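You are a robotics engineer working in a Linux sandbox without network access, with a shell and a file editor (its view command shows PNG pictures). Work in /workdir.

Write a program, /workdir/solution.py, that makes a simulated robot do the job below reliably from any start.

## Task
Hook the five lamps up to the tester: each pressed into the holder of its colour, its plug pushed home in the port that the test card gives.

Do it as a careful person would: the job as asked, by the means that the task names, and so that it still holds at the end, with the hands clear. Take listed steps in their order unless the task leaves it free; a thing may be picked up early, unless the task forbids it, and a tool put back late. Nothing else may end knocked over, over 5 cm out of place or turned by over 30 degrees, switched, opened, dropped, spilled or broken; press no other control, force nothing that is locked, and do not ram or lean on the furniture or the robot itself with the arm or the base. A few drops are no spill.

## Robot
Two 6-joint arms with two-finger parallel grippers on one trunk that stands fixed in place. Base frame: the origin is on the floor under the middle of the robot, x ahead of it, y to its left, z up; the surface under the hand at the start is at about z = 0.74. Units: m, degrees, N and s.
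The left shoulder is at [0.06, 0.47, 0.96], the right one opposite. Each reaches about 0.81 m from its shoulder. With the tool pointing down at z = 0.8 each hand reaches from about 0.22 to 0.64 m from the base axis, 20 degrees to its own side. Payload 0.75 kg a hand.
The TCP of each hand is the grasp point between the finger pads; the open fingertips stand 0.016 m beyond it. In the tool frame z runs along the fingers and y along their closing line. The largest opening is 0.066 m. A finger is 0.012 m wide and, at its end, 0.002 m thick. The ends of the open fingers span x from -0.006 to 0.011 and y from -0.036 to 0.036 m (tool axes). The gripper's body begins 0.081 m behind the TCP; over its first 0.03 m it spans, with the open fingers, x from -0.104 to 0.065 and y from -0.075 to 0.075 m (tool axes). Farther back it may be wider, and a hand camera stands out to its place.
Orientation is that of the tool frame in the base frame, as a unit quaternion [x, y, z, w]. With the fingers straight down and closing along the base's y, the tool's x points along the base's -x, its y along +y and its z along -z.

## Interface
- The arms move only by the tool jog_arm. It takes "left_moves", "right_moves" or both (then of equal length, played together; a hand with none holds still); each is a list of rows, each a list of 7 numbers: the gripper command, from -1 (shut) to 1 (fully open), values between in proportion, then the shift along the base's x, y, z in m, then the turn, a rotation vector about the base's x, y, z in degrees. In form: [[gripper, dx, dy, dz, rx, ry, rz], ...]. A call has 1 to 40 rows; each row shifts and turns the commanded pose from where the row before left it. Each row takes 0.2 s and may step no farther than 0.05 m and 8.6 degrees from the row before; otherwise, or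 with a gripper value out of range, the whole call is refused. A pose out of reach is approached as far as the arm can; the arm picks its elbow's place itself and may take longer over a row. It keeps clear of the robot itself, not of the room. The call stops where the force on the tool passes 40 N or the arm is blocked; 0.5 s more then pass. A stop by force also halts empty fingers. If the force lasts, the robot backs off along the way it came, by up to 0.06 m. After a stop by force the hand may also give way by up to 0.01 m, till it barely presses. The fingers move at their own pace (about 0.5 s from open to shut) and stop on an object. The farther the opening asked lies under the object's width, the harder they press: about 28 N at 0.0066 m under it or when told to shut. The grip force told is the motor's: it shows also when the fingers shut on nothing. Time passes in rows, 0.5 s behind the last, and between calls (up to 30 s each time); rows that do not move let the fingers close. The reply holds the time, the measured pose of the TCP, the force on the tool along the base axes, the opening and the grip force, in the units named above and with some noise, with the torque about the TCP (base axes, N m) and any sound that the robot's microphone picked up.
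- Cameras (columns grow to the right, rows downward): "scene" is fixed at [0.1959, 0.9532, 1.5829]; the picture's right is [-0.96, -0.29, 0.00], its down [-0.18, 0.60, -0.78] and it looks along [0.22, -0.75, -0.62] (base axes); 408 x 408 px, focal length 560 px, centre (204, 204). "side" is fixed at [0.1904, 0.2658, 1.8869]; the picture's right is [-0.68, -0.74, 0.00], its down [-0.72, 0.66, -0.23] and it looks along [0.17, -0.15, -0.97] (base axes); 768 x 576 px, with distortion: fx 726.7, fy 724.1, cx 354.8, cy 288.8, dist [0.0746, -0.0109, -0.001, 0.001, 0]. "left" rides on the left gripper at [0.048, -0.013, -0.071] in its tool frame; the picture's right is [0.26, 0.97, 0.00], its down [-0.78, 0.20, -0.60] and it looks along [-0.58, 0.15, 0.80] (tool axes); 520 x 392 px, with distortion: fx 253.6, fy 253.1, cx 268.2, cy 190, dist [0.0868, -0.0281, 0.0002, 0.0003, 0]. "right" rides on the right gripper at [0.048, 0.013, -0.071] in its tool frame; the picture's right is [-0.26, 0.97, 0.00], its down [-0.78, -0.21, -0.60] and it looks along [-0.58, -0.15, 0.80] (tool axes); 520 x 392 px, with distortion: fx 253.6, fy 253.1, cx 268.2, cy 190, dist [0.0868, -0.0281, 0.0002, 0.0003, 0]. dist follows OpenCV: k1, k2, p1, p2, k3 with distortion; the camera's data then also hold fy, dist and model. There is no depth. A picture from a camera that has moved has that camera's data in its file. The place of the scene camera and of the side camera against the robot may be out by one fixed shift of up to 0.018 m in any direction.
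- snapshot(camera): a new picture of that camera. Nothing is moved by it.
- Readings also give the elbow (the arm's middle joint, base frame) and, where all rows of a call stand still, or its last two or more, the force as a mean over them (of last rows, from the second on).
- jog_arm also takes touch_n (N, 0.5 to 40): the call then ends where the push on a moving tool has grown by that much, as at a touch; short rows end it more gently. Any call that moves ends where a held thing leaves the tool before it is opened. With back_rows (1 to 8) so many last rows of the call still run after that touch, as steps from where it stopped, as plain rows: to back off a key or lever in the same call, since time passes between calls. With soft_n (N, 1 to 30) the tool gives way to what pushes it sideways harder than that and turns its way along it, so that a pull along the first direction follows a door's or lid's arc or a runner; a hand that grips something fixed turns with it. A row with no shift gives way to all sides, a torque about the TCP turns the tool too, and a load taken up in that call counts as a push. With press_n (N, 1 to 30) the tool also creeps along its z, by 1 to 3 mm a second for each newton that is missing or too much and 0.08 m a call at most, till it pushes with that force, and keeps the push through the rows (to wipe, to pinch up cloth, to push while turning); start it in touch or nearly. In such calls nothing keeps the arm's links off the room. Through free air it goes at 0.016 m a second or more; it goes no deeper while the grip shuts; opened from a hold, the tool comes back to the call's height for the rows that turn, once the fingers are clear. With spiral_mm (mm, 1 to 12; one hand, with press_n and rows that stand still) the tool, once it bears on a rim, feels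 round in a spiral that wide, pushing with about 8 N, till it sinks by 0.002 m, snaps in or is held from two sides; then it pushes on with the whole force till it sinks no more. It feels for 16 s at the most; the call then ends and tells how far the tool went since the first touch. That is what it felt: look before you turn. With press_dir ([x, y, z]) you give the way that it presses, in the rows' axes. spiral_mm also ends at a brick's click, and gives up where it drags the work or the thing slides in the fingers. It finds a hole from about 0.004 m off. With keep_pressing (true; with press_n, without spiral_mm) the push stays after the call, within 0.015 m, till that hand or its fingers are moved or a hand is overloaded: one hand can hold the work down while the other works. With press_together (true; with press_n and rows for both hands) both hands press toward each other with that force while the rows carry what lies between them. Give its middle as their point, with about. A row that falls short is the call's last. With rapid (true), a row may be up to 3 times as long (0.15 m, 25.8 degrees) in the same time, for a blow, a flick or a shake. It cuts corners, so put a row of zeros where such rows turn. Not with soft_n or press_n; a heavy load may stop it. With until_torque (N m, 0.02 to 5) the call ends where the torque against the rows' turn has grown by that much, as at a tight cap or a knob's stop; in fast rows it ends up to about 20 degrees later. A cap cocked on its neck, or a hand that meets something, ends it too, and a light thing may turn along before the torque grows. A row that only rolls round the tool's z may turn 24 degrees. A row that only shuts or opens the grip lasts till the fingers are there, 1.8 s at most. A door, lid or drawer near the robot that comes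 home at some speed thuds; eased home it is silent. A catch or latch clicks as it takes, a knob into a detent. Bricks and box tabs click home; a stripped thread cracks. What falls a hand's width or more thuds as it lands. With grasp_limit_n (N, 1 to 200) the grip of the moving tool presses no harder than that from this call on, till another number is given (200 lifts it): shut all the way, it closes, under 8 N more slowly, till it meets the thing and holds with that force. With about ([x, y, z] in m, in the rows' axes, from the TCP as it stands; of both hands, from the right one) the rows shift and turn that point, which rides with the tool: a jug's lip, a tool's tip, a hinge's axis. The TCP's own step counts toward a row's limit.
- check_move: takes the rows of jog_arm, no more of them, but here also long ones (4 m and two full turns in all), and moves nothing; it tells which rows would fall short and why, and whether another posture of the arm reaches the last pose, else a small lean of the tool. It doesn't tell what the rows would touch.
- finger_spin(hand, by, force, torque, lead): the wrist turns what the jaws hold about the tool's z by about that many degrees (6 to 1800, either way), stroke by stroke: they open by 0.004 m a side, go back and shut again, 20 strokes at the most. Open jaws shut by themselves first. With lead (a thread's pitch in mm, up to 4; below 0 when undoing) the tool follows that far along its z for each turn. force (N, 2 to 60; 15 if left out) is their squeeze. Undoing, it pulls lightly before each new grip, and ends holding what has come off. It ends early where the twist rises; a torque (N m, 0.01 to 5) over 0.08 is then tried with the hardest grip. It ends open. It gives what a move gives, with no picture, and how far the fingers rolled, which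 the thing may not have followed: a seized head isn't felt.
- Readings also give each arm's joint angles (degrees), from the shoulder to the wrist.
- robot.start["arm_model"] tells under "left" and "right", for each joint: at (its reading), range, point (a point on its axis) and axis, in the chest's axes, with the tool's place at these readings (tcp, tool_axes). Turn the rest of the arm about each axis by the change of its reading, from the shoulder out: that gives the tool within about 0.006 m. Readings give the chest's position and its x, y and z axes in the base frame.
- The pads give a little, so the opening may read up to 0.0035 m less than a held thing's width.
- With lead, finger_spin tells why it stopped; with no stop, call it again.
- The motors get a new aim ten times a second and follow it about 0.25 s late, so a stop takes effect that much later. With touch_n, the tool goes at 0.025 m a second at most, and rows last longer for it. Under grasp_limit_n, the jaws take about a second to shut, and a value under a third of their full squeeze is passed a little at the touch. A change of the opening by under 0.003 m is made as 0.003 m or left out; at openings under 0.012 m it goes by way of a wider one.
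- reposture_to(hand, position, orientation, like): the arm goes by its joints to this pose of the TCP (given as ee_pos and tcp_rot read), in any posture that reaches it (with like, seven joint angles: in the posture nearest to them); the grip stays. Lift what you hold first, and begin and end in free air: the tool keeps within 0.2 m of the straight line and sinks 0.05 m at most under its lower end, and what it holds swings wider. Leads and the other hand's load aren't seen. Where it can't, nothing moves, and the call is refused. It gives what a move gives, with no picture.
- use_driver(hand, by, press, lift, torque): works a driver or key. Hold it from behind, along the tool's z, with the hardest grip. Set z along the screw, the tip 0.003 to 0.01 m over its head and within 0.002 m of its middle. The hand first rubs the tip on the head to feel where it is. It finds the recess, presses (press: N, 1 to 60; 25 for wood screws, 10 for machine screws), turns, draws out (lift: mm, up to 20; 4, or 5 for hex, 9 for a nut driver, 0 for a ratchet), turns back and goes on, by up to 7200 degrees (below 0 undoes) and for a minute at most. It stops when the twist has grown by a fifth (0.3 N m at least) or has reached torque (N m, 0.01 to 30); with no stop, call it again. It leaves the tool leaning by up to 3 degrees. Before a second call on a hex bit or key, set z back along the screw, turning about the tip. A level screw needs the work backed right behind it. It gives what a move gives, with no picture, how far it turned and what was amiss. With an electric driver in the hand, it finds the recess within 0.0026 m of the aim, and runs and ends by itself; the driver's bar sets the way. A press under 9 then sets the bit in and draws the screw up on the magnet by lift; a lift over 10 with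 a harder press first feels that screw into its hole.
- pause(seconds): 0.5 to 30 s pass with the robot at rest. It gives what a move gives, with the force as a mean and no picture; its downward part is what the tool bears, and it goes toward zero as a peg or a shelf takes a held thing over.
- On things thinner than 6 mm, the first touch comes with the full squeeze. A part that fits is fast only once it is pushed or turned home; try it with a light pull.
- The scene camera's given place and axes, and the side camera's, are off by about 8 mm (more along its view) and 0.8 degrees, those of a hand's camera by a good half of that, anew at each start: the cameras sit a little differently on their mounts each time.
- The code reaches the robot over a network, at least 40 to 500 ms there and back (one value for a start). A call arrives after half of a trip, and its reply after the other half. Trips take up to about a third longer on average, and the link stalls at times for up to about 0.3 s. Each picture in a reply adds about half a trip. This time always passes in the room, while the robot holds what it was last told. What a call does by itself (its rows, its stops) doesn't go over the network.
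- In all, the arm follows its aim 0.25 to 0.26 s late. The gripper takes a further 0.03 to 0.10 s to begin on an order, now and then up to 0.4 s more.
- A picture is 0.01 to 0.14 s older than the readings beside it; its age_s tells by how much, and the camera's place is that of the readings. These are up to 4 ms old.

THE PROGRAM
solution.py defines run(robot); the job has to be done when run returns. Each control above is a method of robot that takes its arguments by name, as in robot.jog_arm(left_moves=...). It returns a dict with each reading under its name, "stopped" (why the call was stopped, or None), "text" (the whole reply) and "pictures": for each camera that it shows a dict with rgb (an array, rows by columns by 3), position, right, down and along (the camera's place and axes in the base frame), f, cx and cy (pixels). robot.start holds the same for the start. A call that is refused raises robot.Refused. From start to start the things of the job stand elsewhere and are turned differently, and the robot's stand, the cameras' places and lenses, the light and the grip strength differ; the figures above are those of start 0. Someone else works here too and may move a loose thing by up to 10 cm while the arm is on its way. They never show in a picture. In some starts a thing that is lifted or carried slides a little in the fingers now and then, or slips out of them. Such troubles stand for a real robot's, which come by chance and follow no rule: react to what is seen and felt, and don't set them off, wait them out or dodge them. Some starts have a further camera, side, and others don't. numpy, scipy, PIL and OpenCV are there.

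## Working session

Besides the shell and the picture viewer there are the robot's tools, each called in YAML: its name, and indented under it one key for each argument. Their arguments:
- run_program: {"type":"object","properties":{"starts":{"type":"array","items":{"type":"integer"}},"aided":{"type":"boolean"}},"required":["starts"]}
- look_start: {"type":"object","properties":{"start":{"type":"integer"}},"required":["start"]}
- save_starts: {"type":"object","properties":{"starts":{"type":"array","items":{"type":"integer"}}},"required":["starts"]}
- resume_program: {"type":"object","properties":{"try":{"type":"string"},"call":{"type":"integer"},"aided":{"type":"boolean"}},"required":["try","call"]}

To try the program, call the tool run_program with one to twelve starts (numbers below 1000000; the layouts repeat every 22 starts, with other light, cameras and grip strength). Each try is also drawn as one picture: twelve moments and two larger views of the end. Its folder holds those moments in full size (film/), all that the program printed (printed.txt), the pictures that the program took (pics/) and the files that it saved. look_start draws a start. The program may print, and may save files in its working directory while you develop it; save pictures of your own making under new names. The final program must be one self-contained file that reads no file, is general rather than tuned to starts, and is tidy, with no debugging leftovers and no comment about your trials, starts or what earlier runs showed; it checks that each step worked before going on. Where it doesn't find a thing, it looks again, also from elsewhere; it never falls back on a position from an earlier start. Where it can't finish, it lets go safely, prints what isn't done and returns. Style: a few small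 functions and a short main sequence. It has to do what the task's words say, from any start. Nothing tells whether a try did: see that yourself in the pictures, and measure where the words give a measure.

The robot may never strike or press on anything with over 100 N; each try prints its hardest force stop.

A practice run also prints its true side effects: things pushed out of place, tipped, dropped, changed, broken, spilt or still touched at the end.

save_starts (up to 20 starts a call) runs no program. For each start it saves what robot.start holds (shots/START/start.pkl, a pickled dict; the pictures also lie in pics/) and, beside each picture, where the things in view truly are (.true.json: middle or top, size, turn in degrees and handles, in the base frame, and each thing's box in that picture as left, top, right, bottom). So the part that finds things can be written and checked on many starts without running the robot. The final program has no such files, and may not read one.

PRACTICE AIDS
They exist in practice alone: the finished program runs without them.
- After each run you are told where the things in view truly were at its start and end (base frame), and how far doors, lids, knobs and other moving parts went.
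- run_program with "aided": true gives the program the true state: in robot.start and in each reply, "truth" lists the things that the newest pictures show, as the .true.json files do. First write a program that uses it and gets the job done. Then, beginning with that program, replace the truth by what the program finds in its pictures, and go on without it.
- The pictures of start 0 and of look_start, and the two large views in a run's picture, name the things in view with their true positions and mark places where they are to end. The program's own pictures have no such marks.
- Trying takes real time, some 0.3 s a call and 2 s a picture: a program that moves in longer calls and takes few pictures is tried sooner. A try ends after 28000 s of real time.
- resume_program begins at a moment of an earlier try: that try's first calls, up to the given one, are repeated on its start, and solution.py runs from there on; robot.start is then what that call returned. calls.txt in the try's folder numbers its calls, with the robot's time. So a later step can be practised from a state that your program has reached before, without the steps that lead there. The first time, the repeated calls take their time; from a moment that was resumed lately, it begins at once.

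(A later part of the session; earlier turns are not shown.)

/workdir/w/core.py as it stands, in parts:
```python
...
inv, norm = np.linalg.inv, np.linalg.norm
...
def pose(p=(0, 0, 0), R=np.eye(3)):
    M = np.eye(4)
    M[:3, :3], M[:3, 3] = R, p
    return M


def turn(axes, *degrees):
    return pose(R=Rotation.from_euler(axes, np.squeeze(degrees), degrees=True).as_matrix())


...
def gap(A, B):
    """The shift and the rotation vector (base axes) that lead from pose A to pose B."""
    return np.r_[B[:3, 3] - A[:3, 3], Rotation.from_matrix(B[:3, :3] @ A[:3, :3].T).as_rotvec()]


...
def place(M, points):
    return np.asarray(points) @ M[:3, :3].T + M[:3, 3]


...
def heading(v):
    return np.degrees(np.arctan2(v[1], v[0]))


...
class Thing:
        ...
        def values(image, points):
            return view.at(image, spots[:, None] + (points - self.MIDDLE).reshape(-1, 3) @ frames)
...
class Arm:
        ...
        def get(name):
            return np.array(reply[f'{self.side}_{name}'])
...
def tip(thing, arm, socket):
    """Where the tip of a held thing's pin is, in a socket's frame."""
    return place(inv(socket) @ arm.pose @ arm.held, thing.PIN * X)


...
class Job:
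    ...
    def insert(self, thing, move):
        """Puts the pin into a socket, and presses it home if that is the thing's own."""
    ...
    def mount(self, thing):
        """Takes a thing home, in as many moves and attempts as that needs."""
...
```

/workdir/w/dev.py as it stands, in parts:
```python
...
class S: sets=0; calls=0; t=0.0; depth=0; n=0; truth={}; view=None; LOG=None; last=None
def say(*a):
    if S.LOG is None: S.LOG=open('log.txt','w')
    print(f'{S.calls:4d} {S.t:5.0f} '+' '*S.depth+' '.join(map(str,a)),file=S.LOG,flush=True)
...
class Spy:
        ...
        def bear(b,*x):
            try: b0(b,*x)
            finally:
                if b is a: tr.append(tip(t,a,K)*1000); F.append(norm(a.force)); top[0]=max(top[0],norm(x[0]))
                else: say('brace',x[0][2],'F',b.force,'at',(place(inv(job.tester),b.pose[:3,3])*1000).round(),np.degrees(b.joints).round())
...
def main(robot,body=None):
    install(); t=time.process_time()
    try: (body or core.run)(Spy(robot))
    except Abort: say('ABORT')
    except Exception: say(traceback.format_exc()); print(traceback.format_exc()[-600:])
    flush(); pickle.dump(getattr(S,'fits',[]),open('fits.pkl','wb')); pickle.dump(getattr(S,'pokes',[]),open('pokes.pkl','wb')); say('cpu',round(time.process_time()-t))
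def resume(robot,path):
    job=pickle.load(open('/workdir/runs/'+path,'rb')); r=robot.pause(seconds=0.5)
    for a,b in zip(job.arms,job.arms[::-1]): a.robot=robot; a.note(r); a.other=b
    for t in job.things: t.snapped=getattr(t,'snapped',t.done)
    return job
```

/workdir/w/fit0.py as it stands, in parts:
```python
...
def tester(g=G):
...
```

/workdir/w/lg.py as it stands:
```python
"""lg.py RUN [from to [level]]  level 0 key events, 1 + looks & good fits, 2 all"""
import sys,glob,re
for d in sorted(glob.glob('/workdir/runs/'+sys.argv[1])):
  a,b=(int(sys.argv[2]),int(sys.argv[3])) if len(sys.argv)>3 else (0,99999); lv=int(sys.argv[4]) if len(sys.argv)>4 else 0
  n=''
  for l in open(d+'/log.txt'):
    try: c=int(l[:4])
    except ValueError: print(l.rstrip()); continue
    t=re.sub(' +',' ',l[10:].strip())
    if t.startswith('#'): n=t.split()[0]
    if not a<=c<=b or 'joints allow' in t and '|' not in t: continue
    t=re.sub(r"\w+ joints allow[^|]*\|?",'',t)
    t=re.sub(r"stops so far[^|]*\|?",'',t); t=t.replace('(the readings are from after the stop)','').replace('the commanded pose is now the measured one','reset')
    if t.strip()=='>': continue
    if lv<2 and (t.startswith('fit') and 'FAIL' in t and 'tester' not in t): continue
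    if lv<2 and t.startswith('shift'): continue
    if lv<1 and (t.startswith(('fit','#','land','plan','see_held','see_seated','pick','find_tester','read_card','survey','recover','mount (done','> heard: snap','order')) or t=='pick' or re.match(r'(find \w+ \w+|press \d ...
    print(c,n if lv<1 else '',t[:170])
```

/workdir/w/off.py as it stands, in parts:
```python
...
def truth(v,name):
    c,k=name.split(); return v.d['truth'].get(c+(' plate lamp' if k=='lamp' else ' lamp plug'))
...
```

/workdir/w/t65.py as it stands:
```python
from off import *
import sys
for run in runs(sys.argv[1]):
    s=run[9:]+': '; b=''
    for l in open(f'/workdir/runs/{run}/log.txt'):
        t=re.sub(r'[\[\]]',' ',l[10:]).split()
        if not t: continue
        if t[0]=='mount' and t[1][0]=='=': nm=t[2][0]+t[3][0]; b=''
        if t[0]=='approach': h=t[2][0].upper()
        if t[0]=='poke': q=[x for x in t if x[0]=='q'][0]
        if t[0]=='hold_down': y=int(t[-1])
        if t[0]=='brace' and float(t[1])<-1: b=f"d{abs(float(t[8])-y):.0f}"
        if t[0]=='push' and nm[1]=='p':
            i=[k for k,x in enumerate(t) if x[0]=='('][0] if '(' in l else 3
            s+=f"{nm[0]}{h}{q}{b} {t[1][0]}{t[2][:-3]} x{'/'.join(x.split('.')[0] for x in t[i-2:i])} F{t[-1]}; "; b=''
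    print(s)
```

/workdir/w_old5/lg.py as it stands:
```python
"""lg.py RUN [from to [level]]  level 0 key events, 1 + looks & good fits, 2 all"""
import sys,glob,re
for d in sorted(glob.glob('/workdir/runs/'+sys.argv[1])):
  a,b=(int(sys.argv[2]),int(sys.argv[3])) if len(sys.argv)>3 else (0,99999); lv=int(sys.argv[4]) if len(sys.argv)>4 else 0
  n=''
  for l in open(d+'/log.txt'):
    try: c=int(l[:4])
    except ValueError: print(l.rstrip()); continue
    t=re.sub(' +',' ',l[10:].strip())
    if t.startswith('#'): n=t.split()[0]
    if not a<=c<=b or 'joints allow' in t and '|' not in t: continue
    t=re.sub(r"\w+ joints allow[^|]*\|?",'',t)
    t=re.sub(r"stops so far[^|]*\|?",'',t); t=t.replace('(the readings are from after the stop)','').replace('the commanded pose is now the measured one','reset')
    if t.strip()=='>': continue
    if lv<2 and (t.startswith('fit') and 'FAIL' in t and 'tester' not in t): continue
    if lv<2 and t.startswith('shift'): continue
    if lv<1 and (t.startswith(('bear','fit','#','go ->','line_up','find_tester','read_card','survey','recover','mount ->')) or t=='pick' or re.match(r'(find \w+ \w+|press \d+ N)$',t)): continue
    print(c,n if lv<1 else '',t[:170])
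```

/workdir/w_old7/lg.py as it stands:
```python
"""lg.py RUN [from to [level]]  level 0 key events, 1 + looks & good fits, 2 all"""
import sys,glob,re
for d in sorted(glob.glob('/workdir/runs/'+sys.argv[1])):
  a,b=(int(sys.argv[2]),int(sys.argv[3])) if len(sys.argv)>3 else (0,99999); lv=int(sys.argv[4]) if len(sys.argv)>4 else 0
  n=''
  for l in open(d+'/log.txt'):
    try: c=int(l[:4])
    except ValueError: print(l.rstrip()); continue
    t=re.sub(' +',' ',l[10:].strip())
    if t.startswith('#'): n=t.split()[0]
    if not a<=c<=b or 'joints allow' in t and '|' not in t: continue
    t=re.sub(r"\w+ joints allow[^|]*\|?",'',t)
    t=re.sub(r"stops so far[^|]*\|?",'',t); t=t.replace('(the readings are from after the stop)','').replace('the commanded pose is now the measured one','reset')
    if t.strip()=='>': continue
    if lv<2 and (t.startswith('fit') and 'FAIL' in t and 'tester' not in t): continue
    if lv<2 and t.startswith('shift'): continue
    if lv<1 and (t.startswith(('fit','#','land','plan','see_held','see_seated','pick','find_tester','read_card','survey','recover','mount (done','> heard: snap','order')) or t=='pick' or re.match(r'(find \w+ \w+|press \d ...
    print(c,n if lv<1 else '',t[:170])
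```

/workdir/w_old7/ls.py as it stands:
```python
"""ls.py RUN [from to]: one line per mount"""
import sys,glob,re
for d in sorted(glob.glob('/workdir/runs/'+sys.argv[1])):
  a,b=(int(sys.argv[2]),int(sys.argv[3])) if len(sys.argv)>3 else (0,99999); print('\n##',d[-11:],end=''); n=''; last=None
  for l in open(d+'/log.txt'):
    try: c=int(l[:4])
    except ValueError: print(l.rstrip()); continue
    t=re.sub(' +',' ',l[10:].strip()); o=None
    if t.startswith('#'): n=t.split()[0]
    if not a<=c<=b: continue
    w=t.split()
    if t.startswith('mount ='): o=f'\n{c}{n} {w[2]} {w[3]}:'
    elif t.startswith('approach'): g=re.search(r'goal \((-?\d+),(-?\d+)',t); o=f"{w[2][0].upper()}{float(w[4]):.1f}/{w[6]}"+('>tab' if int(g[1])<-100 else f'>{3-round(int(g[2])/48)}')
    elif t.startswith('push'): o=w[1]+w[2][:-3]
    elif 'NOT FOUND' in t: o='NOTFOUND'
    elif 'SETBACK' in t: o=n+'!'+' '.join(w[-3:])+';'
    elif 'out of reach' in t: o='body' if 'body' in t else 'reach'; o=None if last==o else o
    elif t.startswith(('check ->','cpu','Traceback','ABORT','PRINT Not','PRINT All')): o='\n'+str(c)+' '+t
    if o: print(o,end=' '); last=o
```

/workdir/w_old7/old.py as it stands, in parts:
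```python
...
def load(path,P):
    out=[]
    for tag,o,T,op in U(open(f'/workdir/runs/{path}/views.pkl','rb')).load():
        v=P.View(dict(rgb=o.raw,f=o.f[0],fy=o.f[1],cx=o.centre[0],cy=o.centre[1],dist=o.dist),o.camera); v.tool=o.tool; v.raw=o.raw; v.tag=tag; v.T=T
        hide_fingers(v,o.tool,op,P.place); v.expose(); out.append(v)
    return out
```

```bash
cd /workdir/w; python3 t65.py '034*'; python3 ls.py '034*' | cut -c1-260
```

```text
0: oLq48,70d120 S9 x7/9 F19; 
11: gRq32,106d121 F19 x14/22 F27; gRq32,106d134 S15 x7/10 F25; oRq34,99d121 S14 x7/11 F21; rRq44,81d26 S14 x7/11 F20; wRq29,108d168 F17 x14/24 F26; wRq29,108d130 S10 x7/7 F20; bRq40,92d74 S12 x7/11 F21; 
13: oLq46,76d101 S12 x9/11 F23; gLq52,67d78 S14 x8/12 F21; 
16: rRq55,66d27 S12 x6/10 F20; gRq42,90d118 F24 x18/30 F21; gRq40,94d113 S12 x8/10 F20; oLq43,83d116 S12 x6/9 F14; bRq48,72d77 S14 x9/11 F17; wLq55,62d26 S17 x6/9 F23; 
17: oLq43,82d95 S12 x5/10 F15; rLq34,98d132 S12 x8/11 F19; wRq43,82d153 S9 x7/10 F20; bLq40,85d110 S14 x9/11 F24; gLq50,68d72 S14 x6/9 F19; 
2: gRq33,102d146 S12 x7/10 F25; rRq40,90d14 S14 x8/12 F19; wRq30,111d204 S12 x10/14 F18; oRq36,99d122 S12 x6/10 F25; bRq40,90d75 S12 x8/12 F20; 
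4: gRq29,110d134 S12 x7/11 F21; rRq38,96d25 S12 x7/11 F21; wRq25,119d157 F17 x15/24 F20; wRq25,119d156 F17 x14/25 F16; wRq25,119d180 F17 x17/28 F17; wRq25,119d183 F17 x14/23 F19; wRq25,119d191 F17 x11/18 F29; wRq25,119d192 F20 x18/23 F28; wRq25,119d194 S0 x0/7 FF; oRq33,101d85 S12 x7/10 F23; bRq33,101d48 S17 x10/11 F34; 
5: oLq48,73d103 S12 x9/12 F24; 
6: rRq57,57 F25 x9/9 F13; rRq61,46 F17 x12/21 F19; rLq61,46d148 S10 x8/10 F23; oLq51,69d77 S14 x6/8 F21; gRq45,76d121 S14 x9/12 F23; bRq50,68d68 F19 x8/8 F18; bLq50,68 F17 x16/28 F27; bLq50,68d125 F12 x4/4 F21; bLq50,68 F17 x9/16 F22; bLq49,74d85 F9 x6/6 F36; bLq49,74d86 S15 x10/12 F37; wLq60,52d17 F7 x4/4 F35; wRq60,52d143 S20 x9/17 F20; 
7: oLq46,74d118 S14 x8/11 F29; gRq45,79d101 S14 x8/10 F20; wLq57,55 F14 x11/19 F12; wRq57,55d143 S15 x11/16 F17; 
8: rRq44,80d26 S14 x8/12 F19; gRq31,107d112 S17 x10/12 F30; oRq36,97d124 S14 x9/11 F27; bRq43,84d76 S12 x8/11 F17; 
9: gRq45,80d112 S12 x6/10 F14; oLq54,61d93 F9 x8/8 F36; oLq54,61d94 S12 x8/10 F22; 

## /034_start0
30#12 orange lamp: L0.5/115>1 SNAP12 
56#17 orange plug: L1.2/20>3 SNAP9 
89#24 red lamp: R3.0/145>2 LAID SNAP19 
126#30 red plug: L1.3/180>tab L0.4/30>1 #37!was not gripped; L1.1/30>1 #40!was not gripped; L0.9/30>1 #43!was not gripped; L0.9/30>1 #46!was not gripped; L1.0/30>1 #49!was not gripped; L0.9/30>1 #52!was not gripped; 
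209 ABORT 
209 cpu 84 
## 034_start11
22#9 green lamp: L0.8/115>1 R0.9/115>5 SNAP12 
68#19 green plug: R0.7/30>4 FAIL19 R0.5/25>4 SNAP15 
139#30 orange lamp: L0.7/115>1 LAID SNAP12 
169#35 orange plug: R1.2/20>3 SNAP14 
208#42 red lamp: R0.6/115>2 LAID SNAP12 
235#47 red plug: R1.1/30>1 SNAP14 
269#54 white lamp: L2.5/130>3 reach LAID #59STOP FAIL22 R0.5/115>3 SNAP12 
323#62 white plug: #68!where it was; L1.0/20>tab R1.1/195>tab #77STOP #77!arm was stopped; R1.1/-15>tab R0.8/20>5 FAIL17 R0.7/25>5 SNAP10 
451#92 blue lamp: R0.8/115>4 LAID SNAP14 
479#97 blue plug: R0.8/-15>tab R1.1/30>2 SNAP12 
531 check -> [] 
532 PRINT All five lamps are hooked up. 
532 cpu 184 
## 034_start13
36#14 orange lamp: L0.5/115>1 SNAP14 
62#19 orange plug: L1.0/25>3 SNAP12 
101#26 green lamp: L1.5/135>5 LAID SNAP7 
130#32 green plug: L1.4/30>4 SNAP14 
171#39 red lamp: R1.0/115>2 LAID SNAP9 
198#44 red plug: #45!the red plug; #46!the red plug; #47!the red plug; #48!the red plug; #49!the red plug; #50!the red plug; 
211 ABORT 
211 cpu 107 
## 034_start16
41#16 red lamp: R1.0/125>2 SNAP14 
67#21 red plug: R3.7/35>1 SNAP12 
102#28 green lamp: L1.4/130>5 LAID SNAP12 
130#33 green plug: L3.6/20>4 #38!from near by; reach #40!where it was; #42!where it was; R1.1/20>4 FAIL24 SNAP12 
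227#54 orange lamp: L0.4/115>1 LAID SNAP19 
258#59 orange plug: L1.1/25>3 SNAP12 
294#66 blue lamp: R0.7/115>4 LAID SNAP12 
322#71 blue plug: R1.1/30>2 SNAP14 
360#78 white lamp: L0.9/120>3 SNAP14 
387#83 white plug: L2.4/25>5 #89miss #93STOP SNAP17 
440 check -> [] 
441 PRINT All five lamps are hooked up. 
441 cpu 152 
## 034_start17
20#8 orange lamp: L0.5/115>1 SNAP17 
46#13 orange plug: L1.2/20>3 SNAP12 
81#20 red lamp: R1.8/135>2 LAID SNAP17 
113#25 red plug: L1.6/20>1 SNAP12 
149#32 white lamp: L1.5/115>3 LAID SNAP14 
178#37 white plug: R1.2/20>5 SNAP9 
212#44 blue lamp: R0.9/125>4 LAID SNAP14 
243#49 blue plug: L1.4/20>2 SNAP14 
277#56 green lamp: L1.9/125>5 LAID SNAP12 
305#61 green plug: L1.4/25>4 SNAP14 
349 check -> [] 
350 PRINT All five lamps are hooked up. 
350 cpu 119 
## /034_start2
20#9 green lamp: L1.8/135>1 R0.9/115>5 SNAP14 
70#19 green plug: R0.9/25>4 SNAP12 
104#26 red lamp: R0.8/115>2 LAID SNAP19 
134#31 red plug: R0.8/30>1 SNAP14 
170#38 white lamp: L1.9/140>1 R0.8/115>3 SNAP14 
221#48 white plug: R0.9/180>tab R0.8/25>5 SNAP12 
274#58 orange lamp: L2.1/130>1 reach LAID SNAP14 
313#63 orange plug: R1.0/25>3 SNAP12 
348#70 blue lamp: R0.7/115>4 SNAP12 
373#75 blue plug: R1.0/25>2 SNAP12 
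409 check -> [] 
410 PRINT All five lamps are hooked up. 
410 cpu 124 
## /034_start4
20#9 green lamp: L1.4/130>1 R0.9/115>5 SNAP12 
69#19 green plug: R0.8/25>4 SNAP12 
103#26 red lamp: R0.6/115>2 SNAP17 
129#31 red plug: R0.6/30>1 SNAP12 
164#38 white lamp: L1.4/130>1 R0.7/115>3 LAID SNAP12 
214#48 white plug: R0.7/25>5 FAIL17 R0.9/20>5 FAIL17 R1.0/20>5 FAIL17 R1.1/20>5 FAIL17 R1.0/20>5 FAIL17 R1.0/20>5 FAIL20 R0.9/20>5 SNAP0 
406#74 orange lamp: L2.0/135>1 reach LAID SNAP14 
441#79 orange plug: R0.9/20>3 SNAP12 
477#86 blue lamp: R0.8/115>4 LAID SNAP9 
503#91 blue plug: R0.9/20>2 SNAP17 
543 check -> [] 
544 PRINT All five lamps are hooked up. 
544 cpu 115 
## /034_start5
30#12 orange lamp: L0.6/115>1 SNAP12 
54#17 orange plug: L1.1/25>3 SNAP12 
94#24 red lamp: R1.0/115>2 LAID SNAP9 
123#29 red plug: reach #31!where it was; #33!where it was; #35!where it was; #37!where it was; #39!where it was; #41!where it was; 
160 ABORT 
160 cpu 90 
## /034_start6
20#8 red lamp: R1.2/130>2 SNAP12 
46#13 red plug: R2.0/30>1 #19miss #23STOP #23!arm was stopped; reach FAIL25 #28!see the tester; FAIL17 L1.4/30>1 SNAP10 
152#32 orange lamp: L0.8/125>1 SNAP12 
178#37 orange plug: L1.6/30>3 #44STOP SNAP14 
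216#44 green lamp: L1.4/135>3 R0.9/125>5 LAID SNAP12 
266#54 green plug: R1.5/20>4 #60miss SNAP14 
313#64 blue lamp: R0.6/115>4 LAID SNAP12 
341#69 blue plug: R1.6/25>2 #76STOP FAIL19 L1.7/30>2 #80STOP #80!arm was stopped; FAIL17 L3.4/30>2 #83STOP FAIL12 L2.3/35>2 #86STOP #86!arm was stopped; FAIL17 L2.2/30>2 FAIL9 L1.2/30>2 SNAP15 
523#97 white lamp: L1.8/135>3 LAID SNAP7 
549#102 white plug: L1.5/30>5 FAIL7 R0.9/25>5 SNAP20 
628 check -> [] 
629 PRINT All five lamps are hooked up. 
629 cpu 157 
## /034_start7
20#8 orange lamp: L0.5/115>1 SNAP14 
50#14 orange plug: L1.1/20>3 SNAP14 
86#21 green lamp: L1.6/130>5 LAID #26miss SNAP17 
133#29 green plug: R0.9/25>4 SNAP14 
172#36 white lamp: L1.1/130>3 LAID SNAP24 
205#41 white plug: L1.7/30>5 reach FAIL14 R0.7/30>5 SNAP15 
275#52 blue lamp: R1.0/125>4 LAID SNAP14 
307#58 blue plug: R1.7/210>tab #63STOP #63!arm was stopped; #63STOP #63!arm was stopped; R1.2/180>tab #66!was not gripped; R1.1/180>tab #69!was not gripped; R1.4/180>tab #72!was not gripped; R1.2/180>tab #75!was not gripped; 
366 ABORT 
366 cpu 116 
## /034_start8
24#10 red lamp: R0.7/115>2 SNAP14 
50#15 red plug: R0.9/30>1 SNAP14 
85#22 green lamp: L0.8/115>1 R0.9/125>5 LAID SNAP12 
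136#32 green plug: R1.3/25>4 SNAP17 
171#39 orange lamp: L0.8/120>1 LAID SNAP9 
201#44 orange plug: R0.6/25>3 SNAP14 
237#51 blue lamp: R0.5/115>4 LAID SNAP14 
265#56 blue plug: R1.4/-15>tab R0.6/25>2 SNAP12 
315#67 white lamp: L2.7/125>3 LAID #73miss SNAP9 
367#77 white plug: R0.5/30>5 #84!from near by; #86!where it was; #88!where it was; #90!where it was; #92!where it was; #95!where it was; 
408 ABORT 
408 cpu 136 
## /034_start9
20#8 green lamp: L1.6/120>2 R1.4/135>5 SNAP22 
78#18 green plug: L1.2/180>tab R1.4/30>4 SNAP12 
138#29 orange lamp: L1.0/120>1 SNAP22 
171#34 orange plug: L1.1/30>3 #40miss FAIL9 L1.6/30>3 SNAP12 
254#49 red lamp: R1.1/120>2 LAID reach R0.7/165>tab R1.3/140>2 body #60!the red lamp; R1.2/140>2 body #63!the red lamp; R1.2/140>2 body #66!the red lamp; R1.3/140>2 body #69!the red lamp; R1.3/145>2 body #72!the red lamp; R1.3/140>2 body #75!the red lamp; 
361#75 white lamp: 
361 ABORT 
361 cpu 113 
```

```bash
cd /workdir; ls runs/034_start4/state_*; cat > w/x1.py <<'E'
import dev
from dev import *
def T(robot,arm):
    robot.snapshot(camera=arm.side); t=S.truth.get('lamp tester'); p=S.truth.get(S.col+' lamp plug')
    return (t and (t['centre'][:2],t['yaw']), p and (p['centre'],p.get('tilt')))
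def make(state,col,D):
  def body(robot):
    job=dev.resume(robot,state); plug=job.plugs[col]; S.col=col
    def press(job,t,arm):
        K=job.tester@t.home; along,across,_=K[:3,:3].T
        wiggle = np.outer([1, 1, -1, -1, -1, -1, 1, 1], 0.00125 * across)
        say('X start',T(robot,arm))
        def ladder(d,Fs,stop):
            start,aimed=arm.pose,0; t0=T(robot,arm)[0]
            for F in Fs:
                gone=max(gap(start,arm.pose)[:3]@along,aimed)
                arm.bear(F*along-d*max(F-4.5,0)*Z,(gone-aimed)*along,wiggle if F>11 and stop else ()); aimed=gone
                r=T(robot,arm)
                say('X',d,F,(tip(t,arm,K)*1000).round(1),arm.force,arm.snapped,r)
                if stop and arm.snapped or abs(r[0][1]-t0[1])>0.8: break
            arm.bear(0*X)
        ladder(D,[7,9.5,12,14.5,17,19.5,22],True)
        for d in (1,0,0.5):
            try: ladder(d,[8,11,13,15,17,19,21,23,25],False)
            except Setback: say('X stop')
        raise Abort
    Job.press_home=press
    job.mount(plug)
  return body
E
cat > solution.py <<'E'
import sys; sys.path.insert(0,'/workdir/w')
import dev, x1
def run(robot): dev.main(robot, x1.make('034_start4/state_214.pkl','white',0.8))
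E
```

```text
runs/034_start4/state_103.pkl
runs/034_start4/state_129.pkl
runs/034_start4/state_164.pkl
runs/034_start4/state_20.pkl
runs/034_start4/state_214.pkl
runs/034_start4/state_406.pkl
runs/034_start4/state_441.pkl
runs/034_start4/state_477.pkl
runs/034_start4/state_503.pkl
runs/034_start4/state_69.pkl
```

resume_program:
  try: "034_start4"
  call: 214
  aided: true

```text
start 4: the program ran to its end; ended at 554 s after 63 calls; force stops 0; side effects: lamp white plug is still touched; picture: runs/035_start4/film.png
truly, at the start (base frame, m): orange lamp lead middle [0.391, 0.066, 0.747]; orange plate lamp middle [0.511, 0.139, 0.774], turned -80.0 degrees; orange lamp plug middle [0.378, -0.088, 0.746], turned -82.0 degrees; red lamp lead middle [0.317, -0.296, 0.747]; red plate lamp middle [0.461, -0.352, 0.774], turned -102.0 degrees; red lamp plug middle [0.271, -0.163, 0.746], turned -109.0 degrees; white lamp lead middle [0.329, 0.211, 0.747]; white plate lamp middle [0.492, 0.248, 0.774], turned -80.0 degrees; white lamp plug middle [0.231, 0.11, 0.746], turned 72.0 degrees; blue lamp lead middle [0.289, -0.364, 0.747]; blue plate lamp middle [0.45, -0.406, 0.774], turned -102.0 degrees; blue lamp plug middle [0.195, -0.259, 0.746], turned 111.0 degrees; green lamp lead middle [0.355, 0.143, 0.747]; green plate lamp middle [0.501, 0.193, 0.774], turned -80.0 degrees; green lamp plug middle [0.305, 0.011, 0.746], turned -72.0 degrees; lamp tester middle [0.491, -0.154, 0.768], turned -82.0 degrees
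truly, at the end (base frame, m): orange lamp lead middle [0.393, 0.068, 0.747]; orange plate lamp middle [0.509, 0.143, 0.774], turned -79.0 degrees; orange lamp plug middle [0.378, -0.088, 0.746], turned -99.0 degrees; red lamp lead middle [0.366, -0.119, 0.766]; red plate lamp middle [0.486, -0.106, 0.807], turned -80.0 degrees; red lamp plug middle [0.41, -0.072, 0.766], turned 159.0 degrees; white lamp lead middle [0.386, -0.196, 0.765]; white plate lamp middle [0.494, -0.154, 0.807], turned -85.0 degrees; white lamp plug middle [0.441, -0.26, 0.766], turned -76.0 degrees; blue lamp lead middle [0.289, -0.364, 0.747]; blue plate lamp middle [0.449, -0.407, 0.774], turned -101.0 degrees; blue lamp plug middle [0.195, -0.259, 0.746], turned 129.0 degrees; green lamp lead middle [0.42, -0.194, 0.768]; green plate lamp middle [0.512, -0.248, 0.807], turned -121.0 degrees; green lamp plug middle [0.436, -0.213, 0.766], turned -76.0 degrees; lamp tester middle [0.494, -0.154, 0.768], turned -79.0 degrees
truly, parts that move: brown kit mailer right outer wall turns from 90 (shut) to 0 (open) degrees: 0 at the start, 0 to 0 on the way, 0 at the end
```

```bash
cd /workdir; grep -E ' X |poke' runs/035_start4/log.txt | cut -c11-200
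```

```text
  poke in (-1.4 0.1 -0.0) (5.6 -0.7 -0.1) q25,120 slip 2,-1
  X start (([0.491, -0.154], -82.0), ([0.431, -0.26, 0.766], 89))
  X 0.8 7 [ 6.  -0.7 -0.1] [-17.6  -7.7   6.7] False (([0.491, -0.154], -82.0), ([0.431, -0.26, 0.766], 89))
  X 0.8 9.5 [ 6.9 -0.5 -0. ] [-16.8  -5.5   9.5] False (([0.491, -0.154], -82.0), ([0.432, -0.26, 0.766], 90))
  X 0.8 12 [ 9.4 -1.1 -0.9] [-17.1  -6.7   7.4] False (([0.492, -0.154], -81.0), ([0.434, -0.26, 0.766], 91))
  X 1 8 [ 9.6 -1.1 -1.1] [-14.4  -4.5   8. ] False (([0.492, -0.154], -81.0), ([0.434, -0.26, 0.766], 91))
  X 1 11 [ 9.8 -1.2 -1.1] [-15.4  -4.   11.1] False (([0.492, -0.154], -81.0), ([0.434, -0.26, 0.766], 91))
  X 1 13 [ 9.8 -1.3 -1.2] [-16.8  -3.4  12.2] False (([0.492, -0.154], -81.0), ([0.435, -0.26, 0.766], 91))
  X 1 15 [10.3 -1.4 -2. ] [-16.7  -3.   13.5] False (([0.492, -0.154], -81.0), ([0.435, -0.26, 0.765], 93))
  X 1 17 [10.5 -1.5 -2.1] [-20.5  -7.6  12.3] False (([0.492, -0.154], -81.0), ([0.435, -0.26, 0.765], 93))
  X 1 19 [10.6 -1.5 -2.2] [-21.6  -6.2  14.1] False (([0.492, -0.154], -81.0), ([0.435, -0.26, 0.765], 93))
  X 1 21 [10.9 -1.8 -3. ] [-25.4  -8.3  16.8] False (([0.492, -0.154], -81.0), ([0.435, -0.26, 0.764], 95))
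  X 1 23 [11.  -1.8 -3.5] [-25.2 -10.1  18.3] False (([0.492, -0.154], -81.0), ([0.435, -0.26, 0.764], 96))
  X 1 25 [11.  -2.1 -4.3] [-27.3  -9.   19.6] False (([0.492, -0.154], -81.0), ([0.436, -0.26, 0.763], 97))
  X 0 8 [11.5 -2.5 -4.1] [-7.8 -2.1 -2. ] False (([0.492, -0.154], -81.0), ([0.436, -0.26, 0.764], 96))
  X 0 11 [12.3 -2.2 -3.5] [-14.4  -7.2  -2.7] False (([0.493, -0.154], -81.0), ([0.437, -0.261, 0.764], 95))
  X 0 13 [15.3 -3.1 -2.1] [-13.5  -4.7  -5.8] False (([0.494, -0.154], -80.0), ([0.44, -0.261, 0.765], 92))
  X 0.5 8 [16.5 -2.8 -1.6] [-3.7 -0.3 -3. ] False (([0.494, -0.154], -80.0), ([0.44, -0.26, 0.765], 91))
  X 0.5 11 [16.9 -2.9 -1.4] [-6.6 -1.4  0.4] False (([0.494, -0.154], -79.0), ([0.441, -0.261, 0.766], 91))
```

```bash
cd /workdir/w; cat > t66.py <<'E'
from off import *
import json
for s in range(22):
    js=[]
    for f in glob.glob(f'/workdir/shots/{s}/pics/*.true.json'):
        d=json.load(open(f)); js+= d if isinstance(d,list) else d.get('things',d.get('truth',[]))
    t=[x for x in js if x['name']=='lamp tester'][0]
    T=pose([*t['centre'][:2],.795])@turn('Z',(t['yaw']+180)%180-90)
    Ys=np.arange(-.12,.121,.004); P=place(T,np.c_[-.04+0*Ys,Ys,0*Ys])
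    l=Ys[norm(P[:,:2]-[.06,.47],axis=1)<.745]; r=Ys[norm(P[:,:2]-[.06,-.47],axis=1)<.745]
    print(s,t['centre'][:2],round(heading(T[:3,0])),'left reaches Y>=',l.min().round(3) if len(l) else None,'right Y<=',r.max().round(3) if len(r) else None)
E
python3 t66.py; grep -h 'brace -1' ../runs/034*/log.txt | cut -c11-120 | sed 's/  */ /g' | head -70 | awk '{printf "%s | ", $0} NR%2==0{print ""}' | sed 's/brace -12.0//g' | cut -c1-200
```

```text
  F [-0.8 0.5 24. ] at [33. 73. 17.] [ 40. 51. 76. 83. 29. -25.] |   F [-4.7 7.9 23.3] at [33. 86. 15.] [ 40. 49. 80. 86. 28. -28.] | 
  F [-3.8 3.2 23.8] at [ 33. 121. 18.] [ 37. 45. 90. 98. 30. -42.] |   F [-5.8 4.1 22.7] at [36. 34. 23.] [44. 58. 54. 42. 35. 19.] | 
  F [-1.5 4.1 26.3] at [ 33. 122. 16.] [ 38. 44. 90. 98. 29. -41.] |   F [-1.9 1.6 13.3] at [ 28. -101. 3.] [ 30. 36. 110. 110. 34. -59.] | 
  F [-3.8 -0.4 17.3] at [ 28. -126. 5.] [ 27. 34. 115. 114. 36. -64.] |   F [ 0. -0.6 14.7] at [ 25. 123. 3.] [ 30. 34. 116. 120. 33. -67.] | 
  F [-1.5 1.6 20.1] at [27. 70. 8.] [41. 38. 86. 22. 38. 30.] |   F [-2.9 0.8 14.4] at [25. 65. 1.] [ 35. 39. 103. 103. 33. -52.] | 
  F [-7.6 -7. 20.4] at [ 28. -116. 11.] [38. 41. 80. 21. 40. 31.] |   F [-1.3 -0.2 13.8] at [ 25. 125. 2.] [ 29. 34. 114. 112. 34. -62.] | 
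  F [-3.8 -3. 17. ] at [ 21. -122. 5.] [ 33. 39. 104. 115. 29. -58.] |   F [-7. 5.1 26.5] at [31. 57. 17.] [ 34. 41. 79. 22. 41. -130.] | 
  F [-3.7 3.1 18.3] at [-36. 98. 9.] [45. 56. 61. 42. 28. 20.] |   F [-3.6 6.5 23.1] at [ 33. 110. 15.] [39. 60. 58. 67. 25. -2.] | 
  F [-6.2 9.8 23. ] at [-39. 108. 12.] [49. 54. 59. 6. 33. 70.] |   F [-1.3 0.9 21.7] at [-37. 122. 14.] [ 42. 51. 76. 88. 25. -26.] | 
  F [-7.8 7.5 27.3] at [ 32. 123. 13.] [38. 59. 61. 70. 28. -9.] |   F [-6.4 7.9 23.7] at [-34. 61. 16.] [50. 56. 60. 43. 28. 19.] | 
  F [ 0.3 0.2 26. ] at [-34. 60. 16.] [50. 56. 60. 42. 28. 21.] |   F [-6.5 9.6 26.1] at [-36. 84. 14.] [54. 53. 61. 0. 31. 78.] | 
  F [-11.6 15.9 26.3] at [-35. 87. 14.] [54. 53. 62. -1. 30. 80.] |   F [ 1.2 1. 22.7] at [34. 95. 13.] [47. 56. 54. 7. 36. 69.] | 
  F [-5.6 8.5 24.1] at [33. 96. 13.] [47. 55. 56. 6. 34. 70.] |   F [-9.1 10.9 25.6] at [36. 98. 13.] [48. 55. 56. 3. 34. 74.] | 
  F [-2.8 2.8 22.1] at [38. 85. 16.] [43. 57. 58. 42. 30. 21.] |   F [-0.2 1.3 10.4] at [ 28. -103. 0.] [ 30. 36. 110. 107. 34. -58.] | 
  F [-2. -3.8 20. ] at [ 30. -52. 7.] [ 29. 42. 88. 65. 29. -12.] |   F [-3.5 -3.3 20. ] at [ 29. -77. 5.] [ 26. 40. 100. 104. 31. -50.] | 
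  F [-3.1 0.8 19.4] at [-45. 73. 7.] [ 37. 47. 85. 91. 29. -35.] |   F [-5.1 3.1 18.9] at [ 20. 116. 7.] [ 32. 54. 70. 78. 29. -18.] | 
  F [-3.1 -2.4 17.8] at [ 31. -77. 4.] [ 25. 41. 99. 101. 32. -48.] |   F [-7.3 -5.1 21.3] at [ 33. -37. 9.] [32. 45. 76. 32. 32. 26.] | 
  F [-3.7 -2.6 21.4] at [ 33. -38. 9.] [32. 45. 76. 32. 32. 25.] |   F [-5.8 -2.3 20.2] at [ 31. -113. 7.] [ 24. 36. 109. 116. 31. -61.] | 
  F [-3.7 0.8 19.8] at [-45. 47. 9.] [ 36. 54. 70. 75. 33. -19.] |   F [-1.3 -2.3 10.6] at [-42. 53. 1.] [ 35. 38. 103. 108. 28. -51.] | 
  F [-5.5 3.2 21. ] at [30. 47. 9.] [36. 50. 61. 16. 50. 37.] |   F [-0.2 1.7 14.8] at [ 25. 122. 3.] [ 40. 50. 80. 91. 24. -30.] | 
  F [ 1.1 -1.6 16.2] at [-40. 64. 4.] [ 47. 49. 81. 93. 24. -32.] |   F [-3.1 1.8 16.7] at [ 27. 124. 2.] [ 38. 51. 77. 82. 29. -24.] | 
  F [-2.5 2.9 17.3] at [ 27. 124. 4.] [ 38. 51. 77. 83. 28. -25.] |   F [ 0.8 0.2 16.3] at [-47. 64. -2.] [ 37. 51. 78. 83. 28. -26.] | 
  F [-1.9 0. 19.8] at [ 28. -93. 13.] [29. 42. 79. 20. 40. 35.] |   F [-10.1 -5.1 21.2] at [ 31. -94. 13.] [29. 42. 78. 20. 40. 35.] | Traceback (most recent call last):
  File "/workdir/w/t66.py", line 7, in <module>
    t=[x for x in js if x['name']=='lamp tester'][0]
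      ~~~~~~~~~~~~~~~~~~~~~~~~~~~~~~~~~~~~~~~~~~~^^^
IndexError: list index out of range
```

```bash
cd /workdir/w; ls ../shots/0/pics ../shots/0; python3 - <<'E'
import json,glob
f=glob.glob('/workdir/shots/0/**/*.true.json',recursive=True)[0]; d=json.load(open(f)); print(type(d), str(d)[:400])
E
```

```text
../shots/0:
pics
start.pkl

../shots/0/pics:
000_left.json
000_left.png
000_left.true.json
000_right.json
000_right.png
000_right.true.json
000_scene.json
000_scene.png
000_scene.true.json
000_side.json
000_side.png
000_side.true.json
<class 'dict'> {'time_s': 0.0, 'things': [{'name': 'orange lamp lead', 'centre': [0.454, 0.211, 0.747], 'corners': [[0.42, 0.081, 0.746], [0.42, 0.081, 0.746], [0.568, 0.267, 0.77], [0.462, 0.262, 0.742]], 'top_z': 0.771, 'box': [194, 271, 346, 338]}, {'name': 'orange plate lamp', 'centre': [0.583, 0.267, 0.774], 'size': [0.021, 0.021, 0.052], 'yaw': -88.0, 'tilt': 0, 'foot_top_z': [0.748, 0.8], 'box': [179, 261
```

```bash
cd /workdir/w; cat > t66.py <<'E'
from off import *
import json
for s in range(22):
    js=[]
    for k in (s,s+22):
      for f in glob.glob(f'/workdir/shots/{k}/pics/*.true.json'): js+=json.load(open(f))['things']
    t=[x for x in js if x['name']=='lamp tester']
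    if not t: print(s,'?'); continue
    t=t[0]
    T=pose([*t['centre'][:2],.795])@turn('Z',(t['yaw']+180)%180-90)
    Ys=np.arange(-.12,.121,.004); P=place(T,np.c_[-.04+0*Ys,Ys,0*Ys])
    l=Ys[norm(P[:,:2]-[.06,.47],axis=1)<.745]; r=Ys[norm(P[:,:2]-[.06,-.47],axis=1)<.745]
    print(s,t['centre'][:2],round(heading(T[:3,0])),'L Y>=',l.min().round(3) if len(l) else None,'R Y<=',r.max().round(3) if len(r) else None)
E
python3 t66.py; python3 lg.py 034_start4 236 262 1 | cut -c1-190
```

```text
0 [0.533, 0.048] 0 L Y>= -0.12 R Y<= 0.088
1 [0.496, -0.068] 4 L Y>= -0.084 R Y<= 0.12
2 ?
3 [0.521, -0.002] -17 L Y>= -0.12 R Y<= 0.112
4 [0.491, -0.154] 8 L Y>= -0.004 R Y<= 0.12
5 [0.427, -0.018] -6 L Y>= -0.12 R Y<= 0.12
6 [0.507, -0.058] -12 L Y>= -0.12 R Y<= 0.12
7 [0.5, 0.035] 0 L Y>= -0.12 R Y<= 0.12
8 ?
9 [0.533, -0.059] -15 L Y>= -0.108 R Y<= 0.12
10 [0.49, -0.167] -6 L Y>= 0.0 R Y<= 0.12
11 [0.471, -0.095] 8 L Y>= -0.068 R Y<= 0.12
12 ?
13 [0.447, -0.022] -12 L Y>= -0.12 R Y<= 0.12
14 ?
15 [0.501, 0.01] -5 L Y>= -0.12 R Y<= 0.12
16 [0.418, 0.016] 2 L Y>= -0.12 R Y<= 0.12
17 [0.487, 0.051] 9 L Y>= -0.12 R Y<= 0.12
18 ?
19 [0.504, -0.041] -12 L Y>= -0.12 R Y<= 0.12
20 ?
21 ?
237  #55 look left [380. -66. 930.] [ 65. 42. 56. -21. 59. 42.]
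237  fit tester 0.88 (488,-145,787 h4 e0) d[3.7 1.6 -11.4 3.0 0.2 -4.5]
240  land -> off [-0.2 -0.5 0.6 0.3 0.5 -1.1]
241  brace -7.0 F [-7.4 9.2 16.9] at [-34. 62. 16.] [50. 56. 61. 43. 29. 19.]
242  brace -12.0 F [-6.4 7.9 23.7] at [-34. 61. 16.] [50. 56. 60. 43. 28. 19.]
249  brace 0.0 F [ 2.7 -0.9 -6. ] at [-29. 69. 8.] [50. 55. 60. 40. 31. 23.]
250  push FAIL 17.0N 5.1 6.3 6.8 9.3 15.3 24.5 (24.5 -2.8 2.0) F [19 21 20 19 20]
251  #56 look right [ 438. -251. 785.] [ 39. 27. 115. -47. 29. 68.]
251  fit white plug 0.82 (457,-251,768 h8 e-3) d[-1.5 0.1 -1.5 0.0 5.7 0.1]
251  see_held -> [0.7 -0.1 -2.7 0.2 3.5 -0.3]
251  fit tester 0.80 (492,-145,797 h13 e1) d[7.7 1.3 -0.8 -0.4 -0.3 4.3]
253  plan -> right cost 0.92 angle 20 rolls 0,-10 goal (-56,-96,-29 h0 e0)
255  #57 look right [ 403. -241. 873.] [ 42. 12. 115. -28. 41. 47.]
255  fit tester 0.90 (495,-145,799 h13 e1) d[2.5 -0.4 2.0 0.1 -0.3 0.3]
255  fit white plug 0.84 (460,-251,768 h10 e-1) d[-1.7 0.2 -0.2 -1.5 2.4 -3.0]
255  see_seated -> white plug [-1.7 0.2 -0.2 -1.5 2.4 -3.0] true [0.448, -0.26, 0.767] tilt 88 rel [-73. -94. -1.]
255  fit blue lamp 0.88 (450,-400,763 h68 e-89) d[-1.3 5.6 -6.1 -0.0 -0.0 0.7]
255  approach -> right cost 0.86 angle 20 rolls 0,-10 goal (-56,-96,-29 h0 e0)
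256  land -> off [3.6 2.4 2.2 0.5 -0.5 0.1]
257  #58 look right [ 427. -249. 813.] [ 40. 24. 112. -32. 38. 52.]
257  fit white plug 0.91 (459,-251,768 h10 e-1) d[-1.3 -0.2 -0.8 1.2 -0.0 0.3]
258  land -> off [0.6 0.5 0.6 0.1 0.0 0.1]
259  pick -> opening 0.0109 off [0.2 0.0 -0.9 0.0 -0.0 0.0]
259  hold_down left y -96
261  #59 look left [387. -65. 927.] [ 64. 42. 55. -20. 59. 42.]
261  fit tester 0.82 (495,-143,787 h9 e1) d[0.7 1.5 -12.5 3.1 0.6 -4.6]
```

```bash
cd /workdir/w; for s in 6 9; do python3 lg.py 034_start$s 0 999 0 | grep -E 'mount =|push|poke|stopped|SETB|hold_down|brace -12|reach' | awk '/mount =/{p=($5=="plug"||$6=="plug")} p' | cut -c1-175; done | head -90
```

```text
46 #13 mount =========== red plug
70 #19 poke MISS (-1.8 0.4 0.4) (2.7 1.9 0.1) q56,58 slip 1,-2
82 #22 poke in (-1.1 -0.4 0.1) (5.0 -0.1 -0.2) q57,57 slip 1,-3
82 #22 hold_down left y 96
86 #23 > stopped in row 2 (left hand): the force on the tool passed its limit at 40 N  (hand on the other arm); reset
86 #23 !! SETBACK the left arm was stopped
93 #23 > right hand out of reach, approached as far as the arm can: row 2 (row 2: the arm would meet the other arm; short by 0.006 m and 0.0 degrees)
94 #23 > right hand out of reach, approached as far as the arm can: row 1 (row 1: the arm would meet the other arm; short by 0.005 m and 0.0 degrees)
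95 #23 > right hand out of reach, approached as far as the arm can: row 1 (row 1: the arm would meet the other arm; short by 0.005 m and 0.0 degrees)
96 #23 > right hand out of reach, approached as far as the arm can: row 1 (row 1: the arm would meet the other arm; short by 0.005 m and 0.0 degrees)
101 #23 push FAIL 25.0N 5.0 5.5 5.6 5.6 5.7 7.9 9.3 9.3 9.3 9.3 9.3 9.6 (9.6 3.8 -9.7) F [ 3 15 19 15 14 14 14 15 14 14 13]
114 #27 poke in (-3.1 -1.2 -0.2) (4.3 -0.2 -0.8) q61,46 slip -1,-22
114 #27 hold_down left y 96
116 #28 !! SETBACK the other hand does not see the tester
125 #28 push FAIL 17.0N 4.3 5.6 5.8 7.8 11.0 12.9 21.3 (21.3 3.4 1.0) F [ 8 12 18 31 12 19]
136 #31 hold_down right y 96
143 #32 brace -12.0 F [-2. -3.8 20. ] at [ 30. -52. 7.] [ 29. 42. 88. 65. 29. -12.]
150 #32 push SNAP 10.0N 8.0 8.4 8.5 8.5 10.2 (10.2 0.4 0.2) F [20 27 13 23]
178 #37 mount =========== orange plug
202 #43 poke in (-2.8 -0.1 -0.6) (5.0 0.2 -0.3) q51,69 slip 0,-3
202 #43 hold_down right y 0
208 #44 brace -12.0 F [-3.5 -3.3 20. ] at [ 29. -77. 5.] [ 26. 40. 100. 104. 31. -50.]
214 #44 push SNAP 14.5N 5.0 5.8 6.0 8.9 (8.9 0.2 -0.1) F [17 24 21]
266 #54 mount =========== green plug
286 #60 poke MISS (-2.3 -0.5 0.0) (2.5 1.2 -0.5) q45,76 slip -0,-0
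297 #63 poke in (-1.3 0.8 0.1) (5.6 -0.8 -0.3) q45,76 slip -0,0
297 #63 hold_down left y -48
304 #64 brace -12.0 F [-3.1 0.8 19.4] at [-45. 73. 7.] [ 37. 47. 85. 91. 29. -35.]
311 #64 push SNAP 14.5N 5.6 6.5 7.5 9.9 12.2 (12.2 -0.3 -0.2) F [12 20 17 23]
341 #69 mount =========== blue plug
364 #75 poke in (-2.0 0.2 0.2) (3.2 0.9 -0.4) q50,68 slip 3,-8
364 #75 hold_down left y 48
370 #76 brace -12.0 F [-5.1 3.1 18.9] at [ 20. 116. 7.] [ 32. 54. 70. 78. 29. -18.]
376 #76 > stopped in row 6 (right hand): the force on the tool passed its limit at 40 N ; reset
378 #76 push FAIL 19.5N 3.2 6.0 6.9 8.3 8.5 8.8 (8.8 1.1 -2.8) F [26 15 12 22 18]
389 #79 hold_down right y 48
393 #80 > right hand out of reach, approached as far as the arm can: row 1 (row 1: the arm would meet the other arm; short by 0.013 m and 1.0 degrees) | stopped in row 2 (righ
393 #80 !! SETBACK the right arm was stopped
403 #80 push FAIL 17.5N 6.8 6.9 6.9 6.9 7.0 10.0 16.4 28.3 (28.3 13.4 -8.2) F [ 9 18 15 26 14 19 27]
413 #82 hold_down right y 48
420 #83 brace -12.0 F [-3.1 -2.4 17.8] at [ 31. -77. 4.] [ 25. 41. 99. 101. 32. -48.]
425 #83 > stopped in row 9 (left hand): the force on the tool passed its limit at 40 N ; reset
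427 #83 push FAIL 12.5N 4.8 4.6 4.7 4.7 4.8 (4.8 0.4 -0.0) F [19 23 17 21]
437 #85 hold_down right y 48
441 #86 > right hand out of reach, approached as far as the arm can: row 2 (row 2: the arm would meet the other arm; short by 0.024 m and 2.0 degrees) | stopped in row 2 (righ
441 #86 !! SETBACK the right arm was stopped
451 #86 push FAIL 17.5N 5.4 2.7 2.9 2.9 3.1 5.4 9.8 16.6 (16.6 16.9 -17.6) F [ 1 3 22 18 11 18 22]
474 #92 poke in (-2.3 0.5 -0.1) (4.4 0.9 -0.3) q49,74 slip -0,0
474 #92 hold_down right y 48
480 #93 brace -12.0 F [-7.3 -5.1 21.3] at [ 33. -37. 9.] [32. 45. 76. 32. 32. 26.]
494 #93 push FAIL 9.5N 4.4 5.2 5.8 6.4 6.5 6.5 6.5 6.5 6.5 6.5 6.5 6.6 (6.6 1.0 -0.5) F [28 30 36 36 36 36 37 37 36 35 36]
505 #96 hold_down right y 48
511 #97 brace -12.0 F [-3.7 -2.6 21.4] at [ 33. -38. 9.] [32. 45. 76. 32. 32. 25.]
521 #97 push SNAP 15.0N 7.3 8.0 8.0 8.1 8.2 8.4 10.2 12.4 (12.4 0.3 0.7) F [20 23 30 26 29 37 37]
549 #102 mount =========== white plug
572 #108 poke in (-1.7 0.2 -0.5) (4.4 0.4 -0.4) q60,52 slip -0,0
572 #108 hold_down right y -96
578 #109 brace -12.0 F [-5.8 -2.3 20.2] at [ 31. -113. 7.] [ 24. 36. 109. 116. 31. -61.]
592 #109 push FAIL 7.0N 4.4 4.9 4.9 4.9 4.9 4.9 4.9 4.9 4.9 4.9 4.9 4.9 (4.9 0.5 -0.5) F [36 35 36 35 36 36 35 35 36 36 35]
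602 #112 hold_down left y -96
609 #113 brace -12.0 F [-3.7 0.8 19.8] at [-45. 47. 9.] [ 36. 54. 70. 75. 33. -19.]
620 #113 push SNAP 20.0N 4.9 5.1 4.9 5.0 5.1 5.3 5.6 9.7 17.5 (17.5 1.1 3.3) F [ 8 7 15 14 18 20 21 20]
78 #18 mount =========== green plug
123 #28 poke in (-2.8 -0.8 -0.1) (4.9 -0.5 -0.3) q45,80 slip 2,-1
123 #28 hold_down left y -48
130 #29 brace -12.0 F [ 0.8 0.2 16.3] at [-47. 64. -2.] [ 37. 51. 78. 83. 28. -26.]
136 #29 push SNAP 12.0N 4.9 5.8 6.6 10.8 (10.8 0.5 1.2) F [15 17 14]
171 #34 mount =========== orange plug
191 #40 poke MISS (-1.6 -0.8 0.6) (1.9 -1.4 -2.1) q53,65 slip 3,-0
203 #43 poke in (-1.3 0.1 0.4) (4.9 1.5 -0.2) q54,61 slip 3,-5
203 #43 hold_down right y 0
209 #44 brace -12.0 F [-1.9 0. 19.8] at [ 28. -93. 13.] [29. 42. 79. 20. 40. 35.]
223 #44 push FAIL 9.5N 4.9 5.7 6.7 6.7 6.7 6.7 6.8 7.9 8.7 8.7 8.7 8.7 (8.7 1.5 -0.5) F [29 34 34 34 34 33 31 36 35 36 36]
237 #48 hold_down right y 0
243 #49 brace -12.0 F [-10.1 -5.1 21.2] at [ 31. -94. 13.] [29. 42. 78. 20. 40. 35.]
252 #49 push SNAP 12.5N 8.1 8.5 8.5 8.5 8.6 8.6 10.0 (10.0 -0.2 -0.2) F [21 24 28 31 27 22]
```

```bash
cd /workdir/w; cat mont.py; python3 - <<'E'
import json,glob,numpy as np,cv2
# top-down sketch of all layouts from truth
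ims=[]
for s in [0,1,3,4,5,6,7,9,10,11,13,16]:
    js={}
    for f in glob.glob(f'/workdir/shots/{s}/pics/*.true.json'):
        for t in json.load(open(f))['things']: js[t['name']]=t
    if s==0: print(list(js))
    print(s,[(t['name'][:14],t['centre'][:2]) for t in js.values() if 'lamp' not in t['name'] and t['centre'][0]<.7 and abs(t['centre'][1])<.6][:6])
E
ls ../runs/034_start7 ../runs/034_start7/film | head -40
```

```text
import sys, cv2, numpy as np
def mont(ims, cols, out, labels=None):
    h=max(i.shape[0] for i in ims); w=max(i.shape[1] for i in ims)
    rows=(len(ims)+cols-1)//cols
    M=np.zeros((rows*h,cols*w,3),np.uint8)
    for k,i in enumerate(ims):
        i=i.copy()
        if labels: cv2.putText(i,str(labels[k]),(3,16),0,0.55,(0,255,255),2)
        M[k//cols*h:k//cols*h+i.shape[0],k%cols*w:k%cols*w+i.shape[1]]=i
    cv2.imwrite(out,M)
if __name__=='__main__':
    out=sys.argv[1]; cols=int(sys.argv[2]); sc=float(sys.argv[3])
    fs=sys.argv[4:]
    ims=[cv2.resize(cv2.imread(f),None,fx=sc,fy=sc,interpolation=cv2.INTER_AREA if sc<1 else cv2.INTER_CUBIC) for f in fs]
    mont(ims,cols,out,[f.split('/')[-1][:-4] if 'shots' not in f else f.split('/')[1] for f in fs])
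['orange lamp lead', 'orange plate lamp', 'orange lamp plug', 'red lamp lead', 'red plate lamp', 'red lamp plug', 'white lamp lead', 'white plate lamp', 'white lamp plug', 'blue lamp lead', 'blue plate lamp', 'blue lamp plug', 'green lamp lead', 'green plate lamp', 'green lamp plug', 'brown kit mailer front wall']
0 []
1 []
3 []
4 []
5 []
6 []
7 []
9 []
10 []
11 []
13 []
16 []
../runs/034_start7:
calls.txt
film
film.png
fits.pkl
log.txt
looks
pics
pokes.pkl
printed.txt
solution.py
state_133.pkl
state_172.pkl
state_20.pkl
state_205.pkl
state_275.pkl
state_307.pkl
state_50.pkl
state_86.pkl

../runs/034_start7/film:
00_0s.png
01_48s.png
02_83s.png
03_119s.png
04_154s.png
05_217s.png
06_273s.png
07_376s.png
08_463s.png
09_642s.png
10_756s.png
11_856s.png
```

```bash
cd /workdir/w; python3 mont.py m2.png 3 0.9 ../runs/034_start7/film/11*.png ../runs/034_start2/film/00*.png ../runs/034_start2/film/11*.png ../runs/034_start13/film/11*.png ../runs/034_start9/film/11*.png ../runs/034_start5/film/11*.png; python3 -c "
import cv2; print(cv2.imread('m2.png').shape)"
```

```text
(720, 1728, 3)
```

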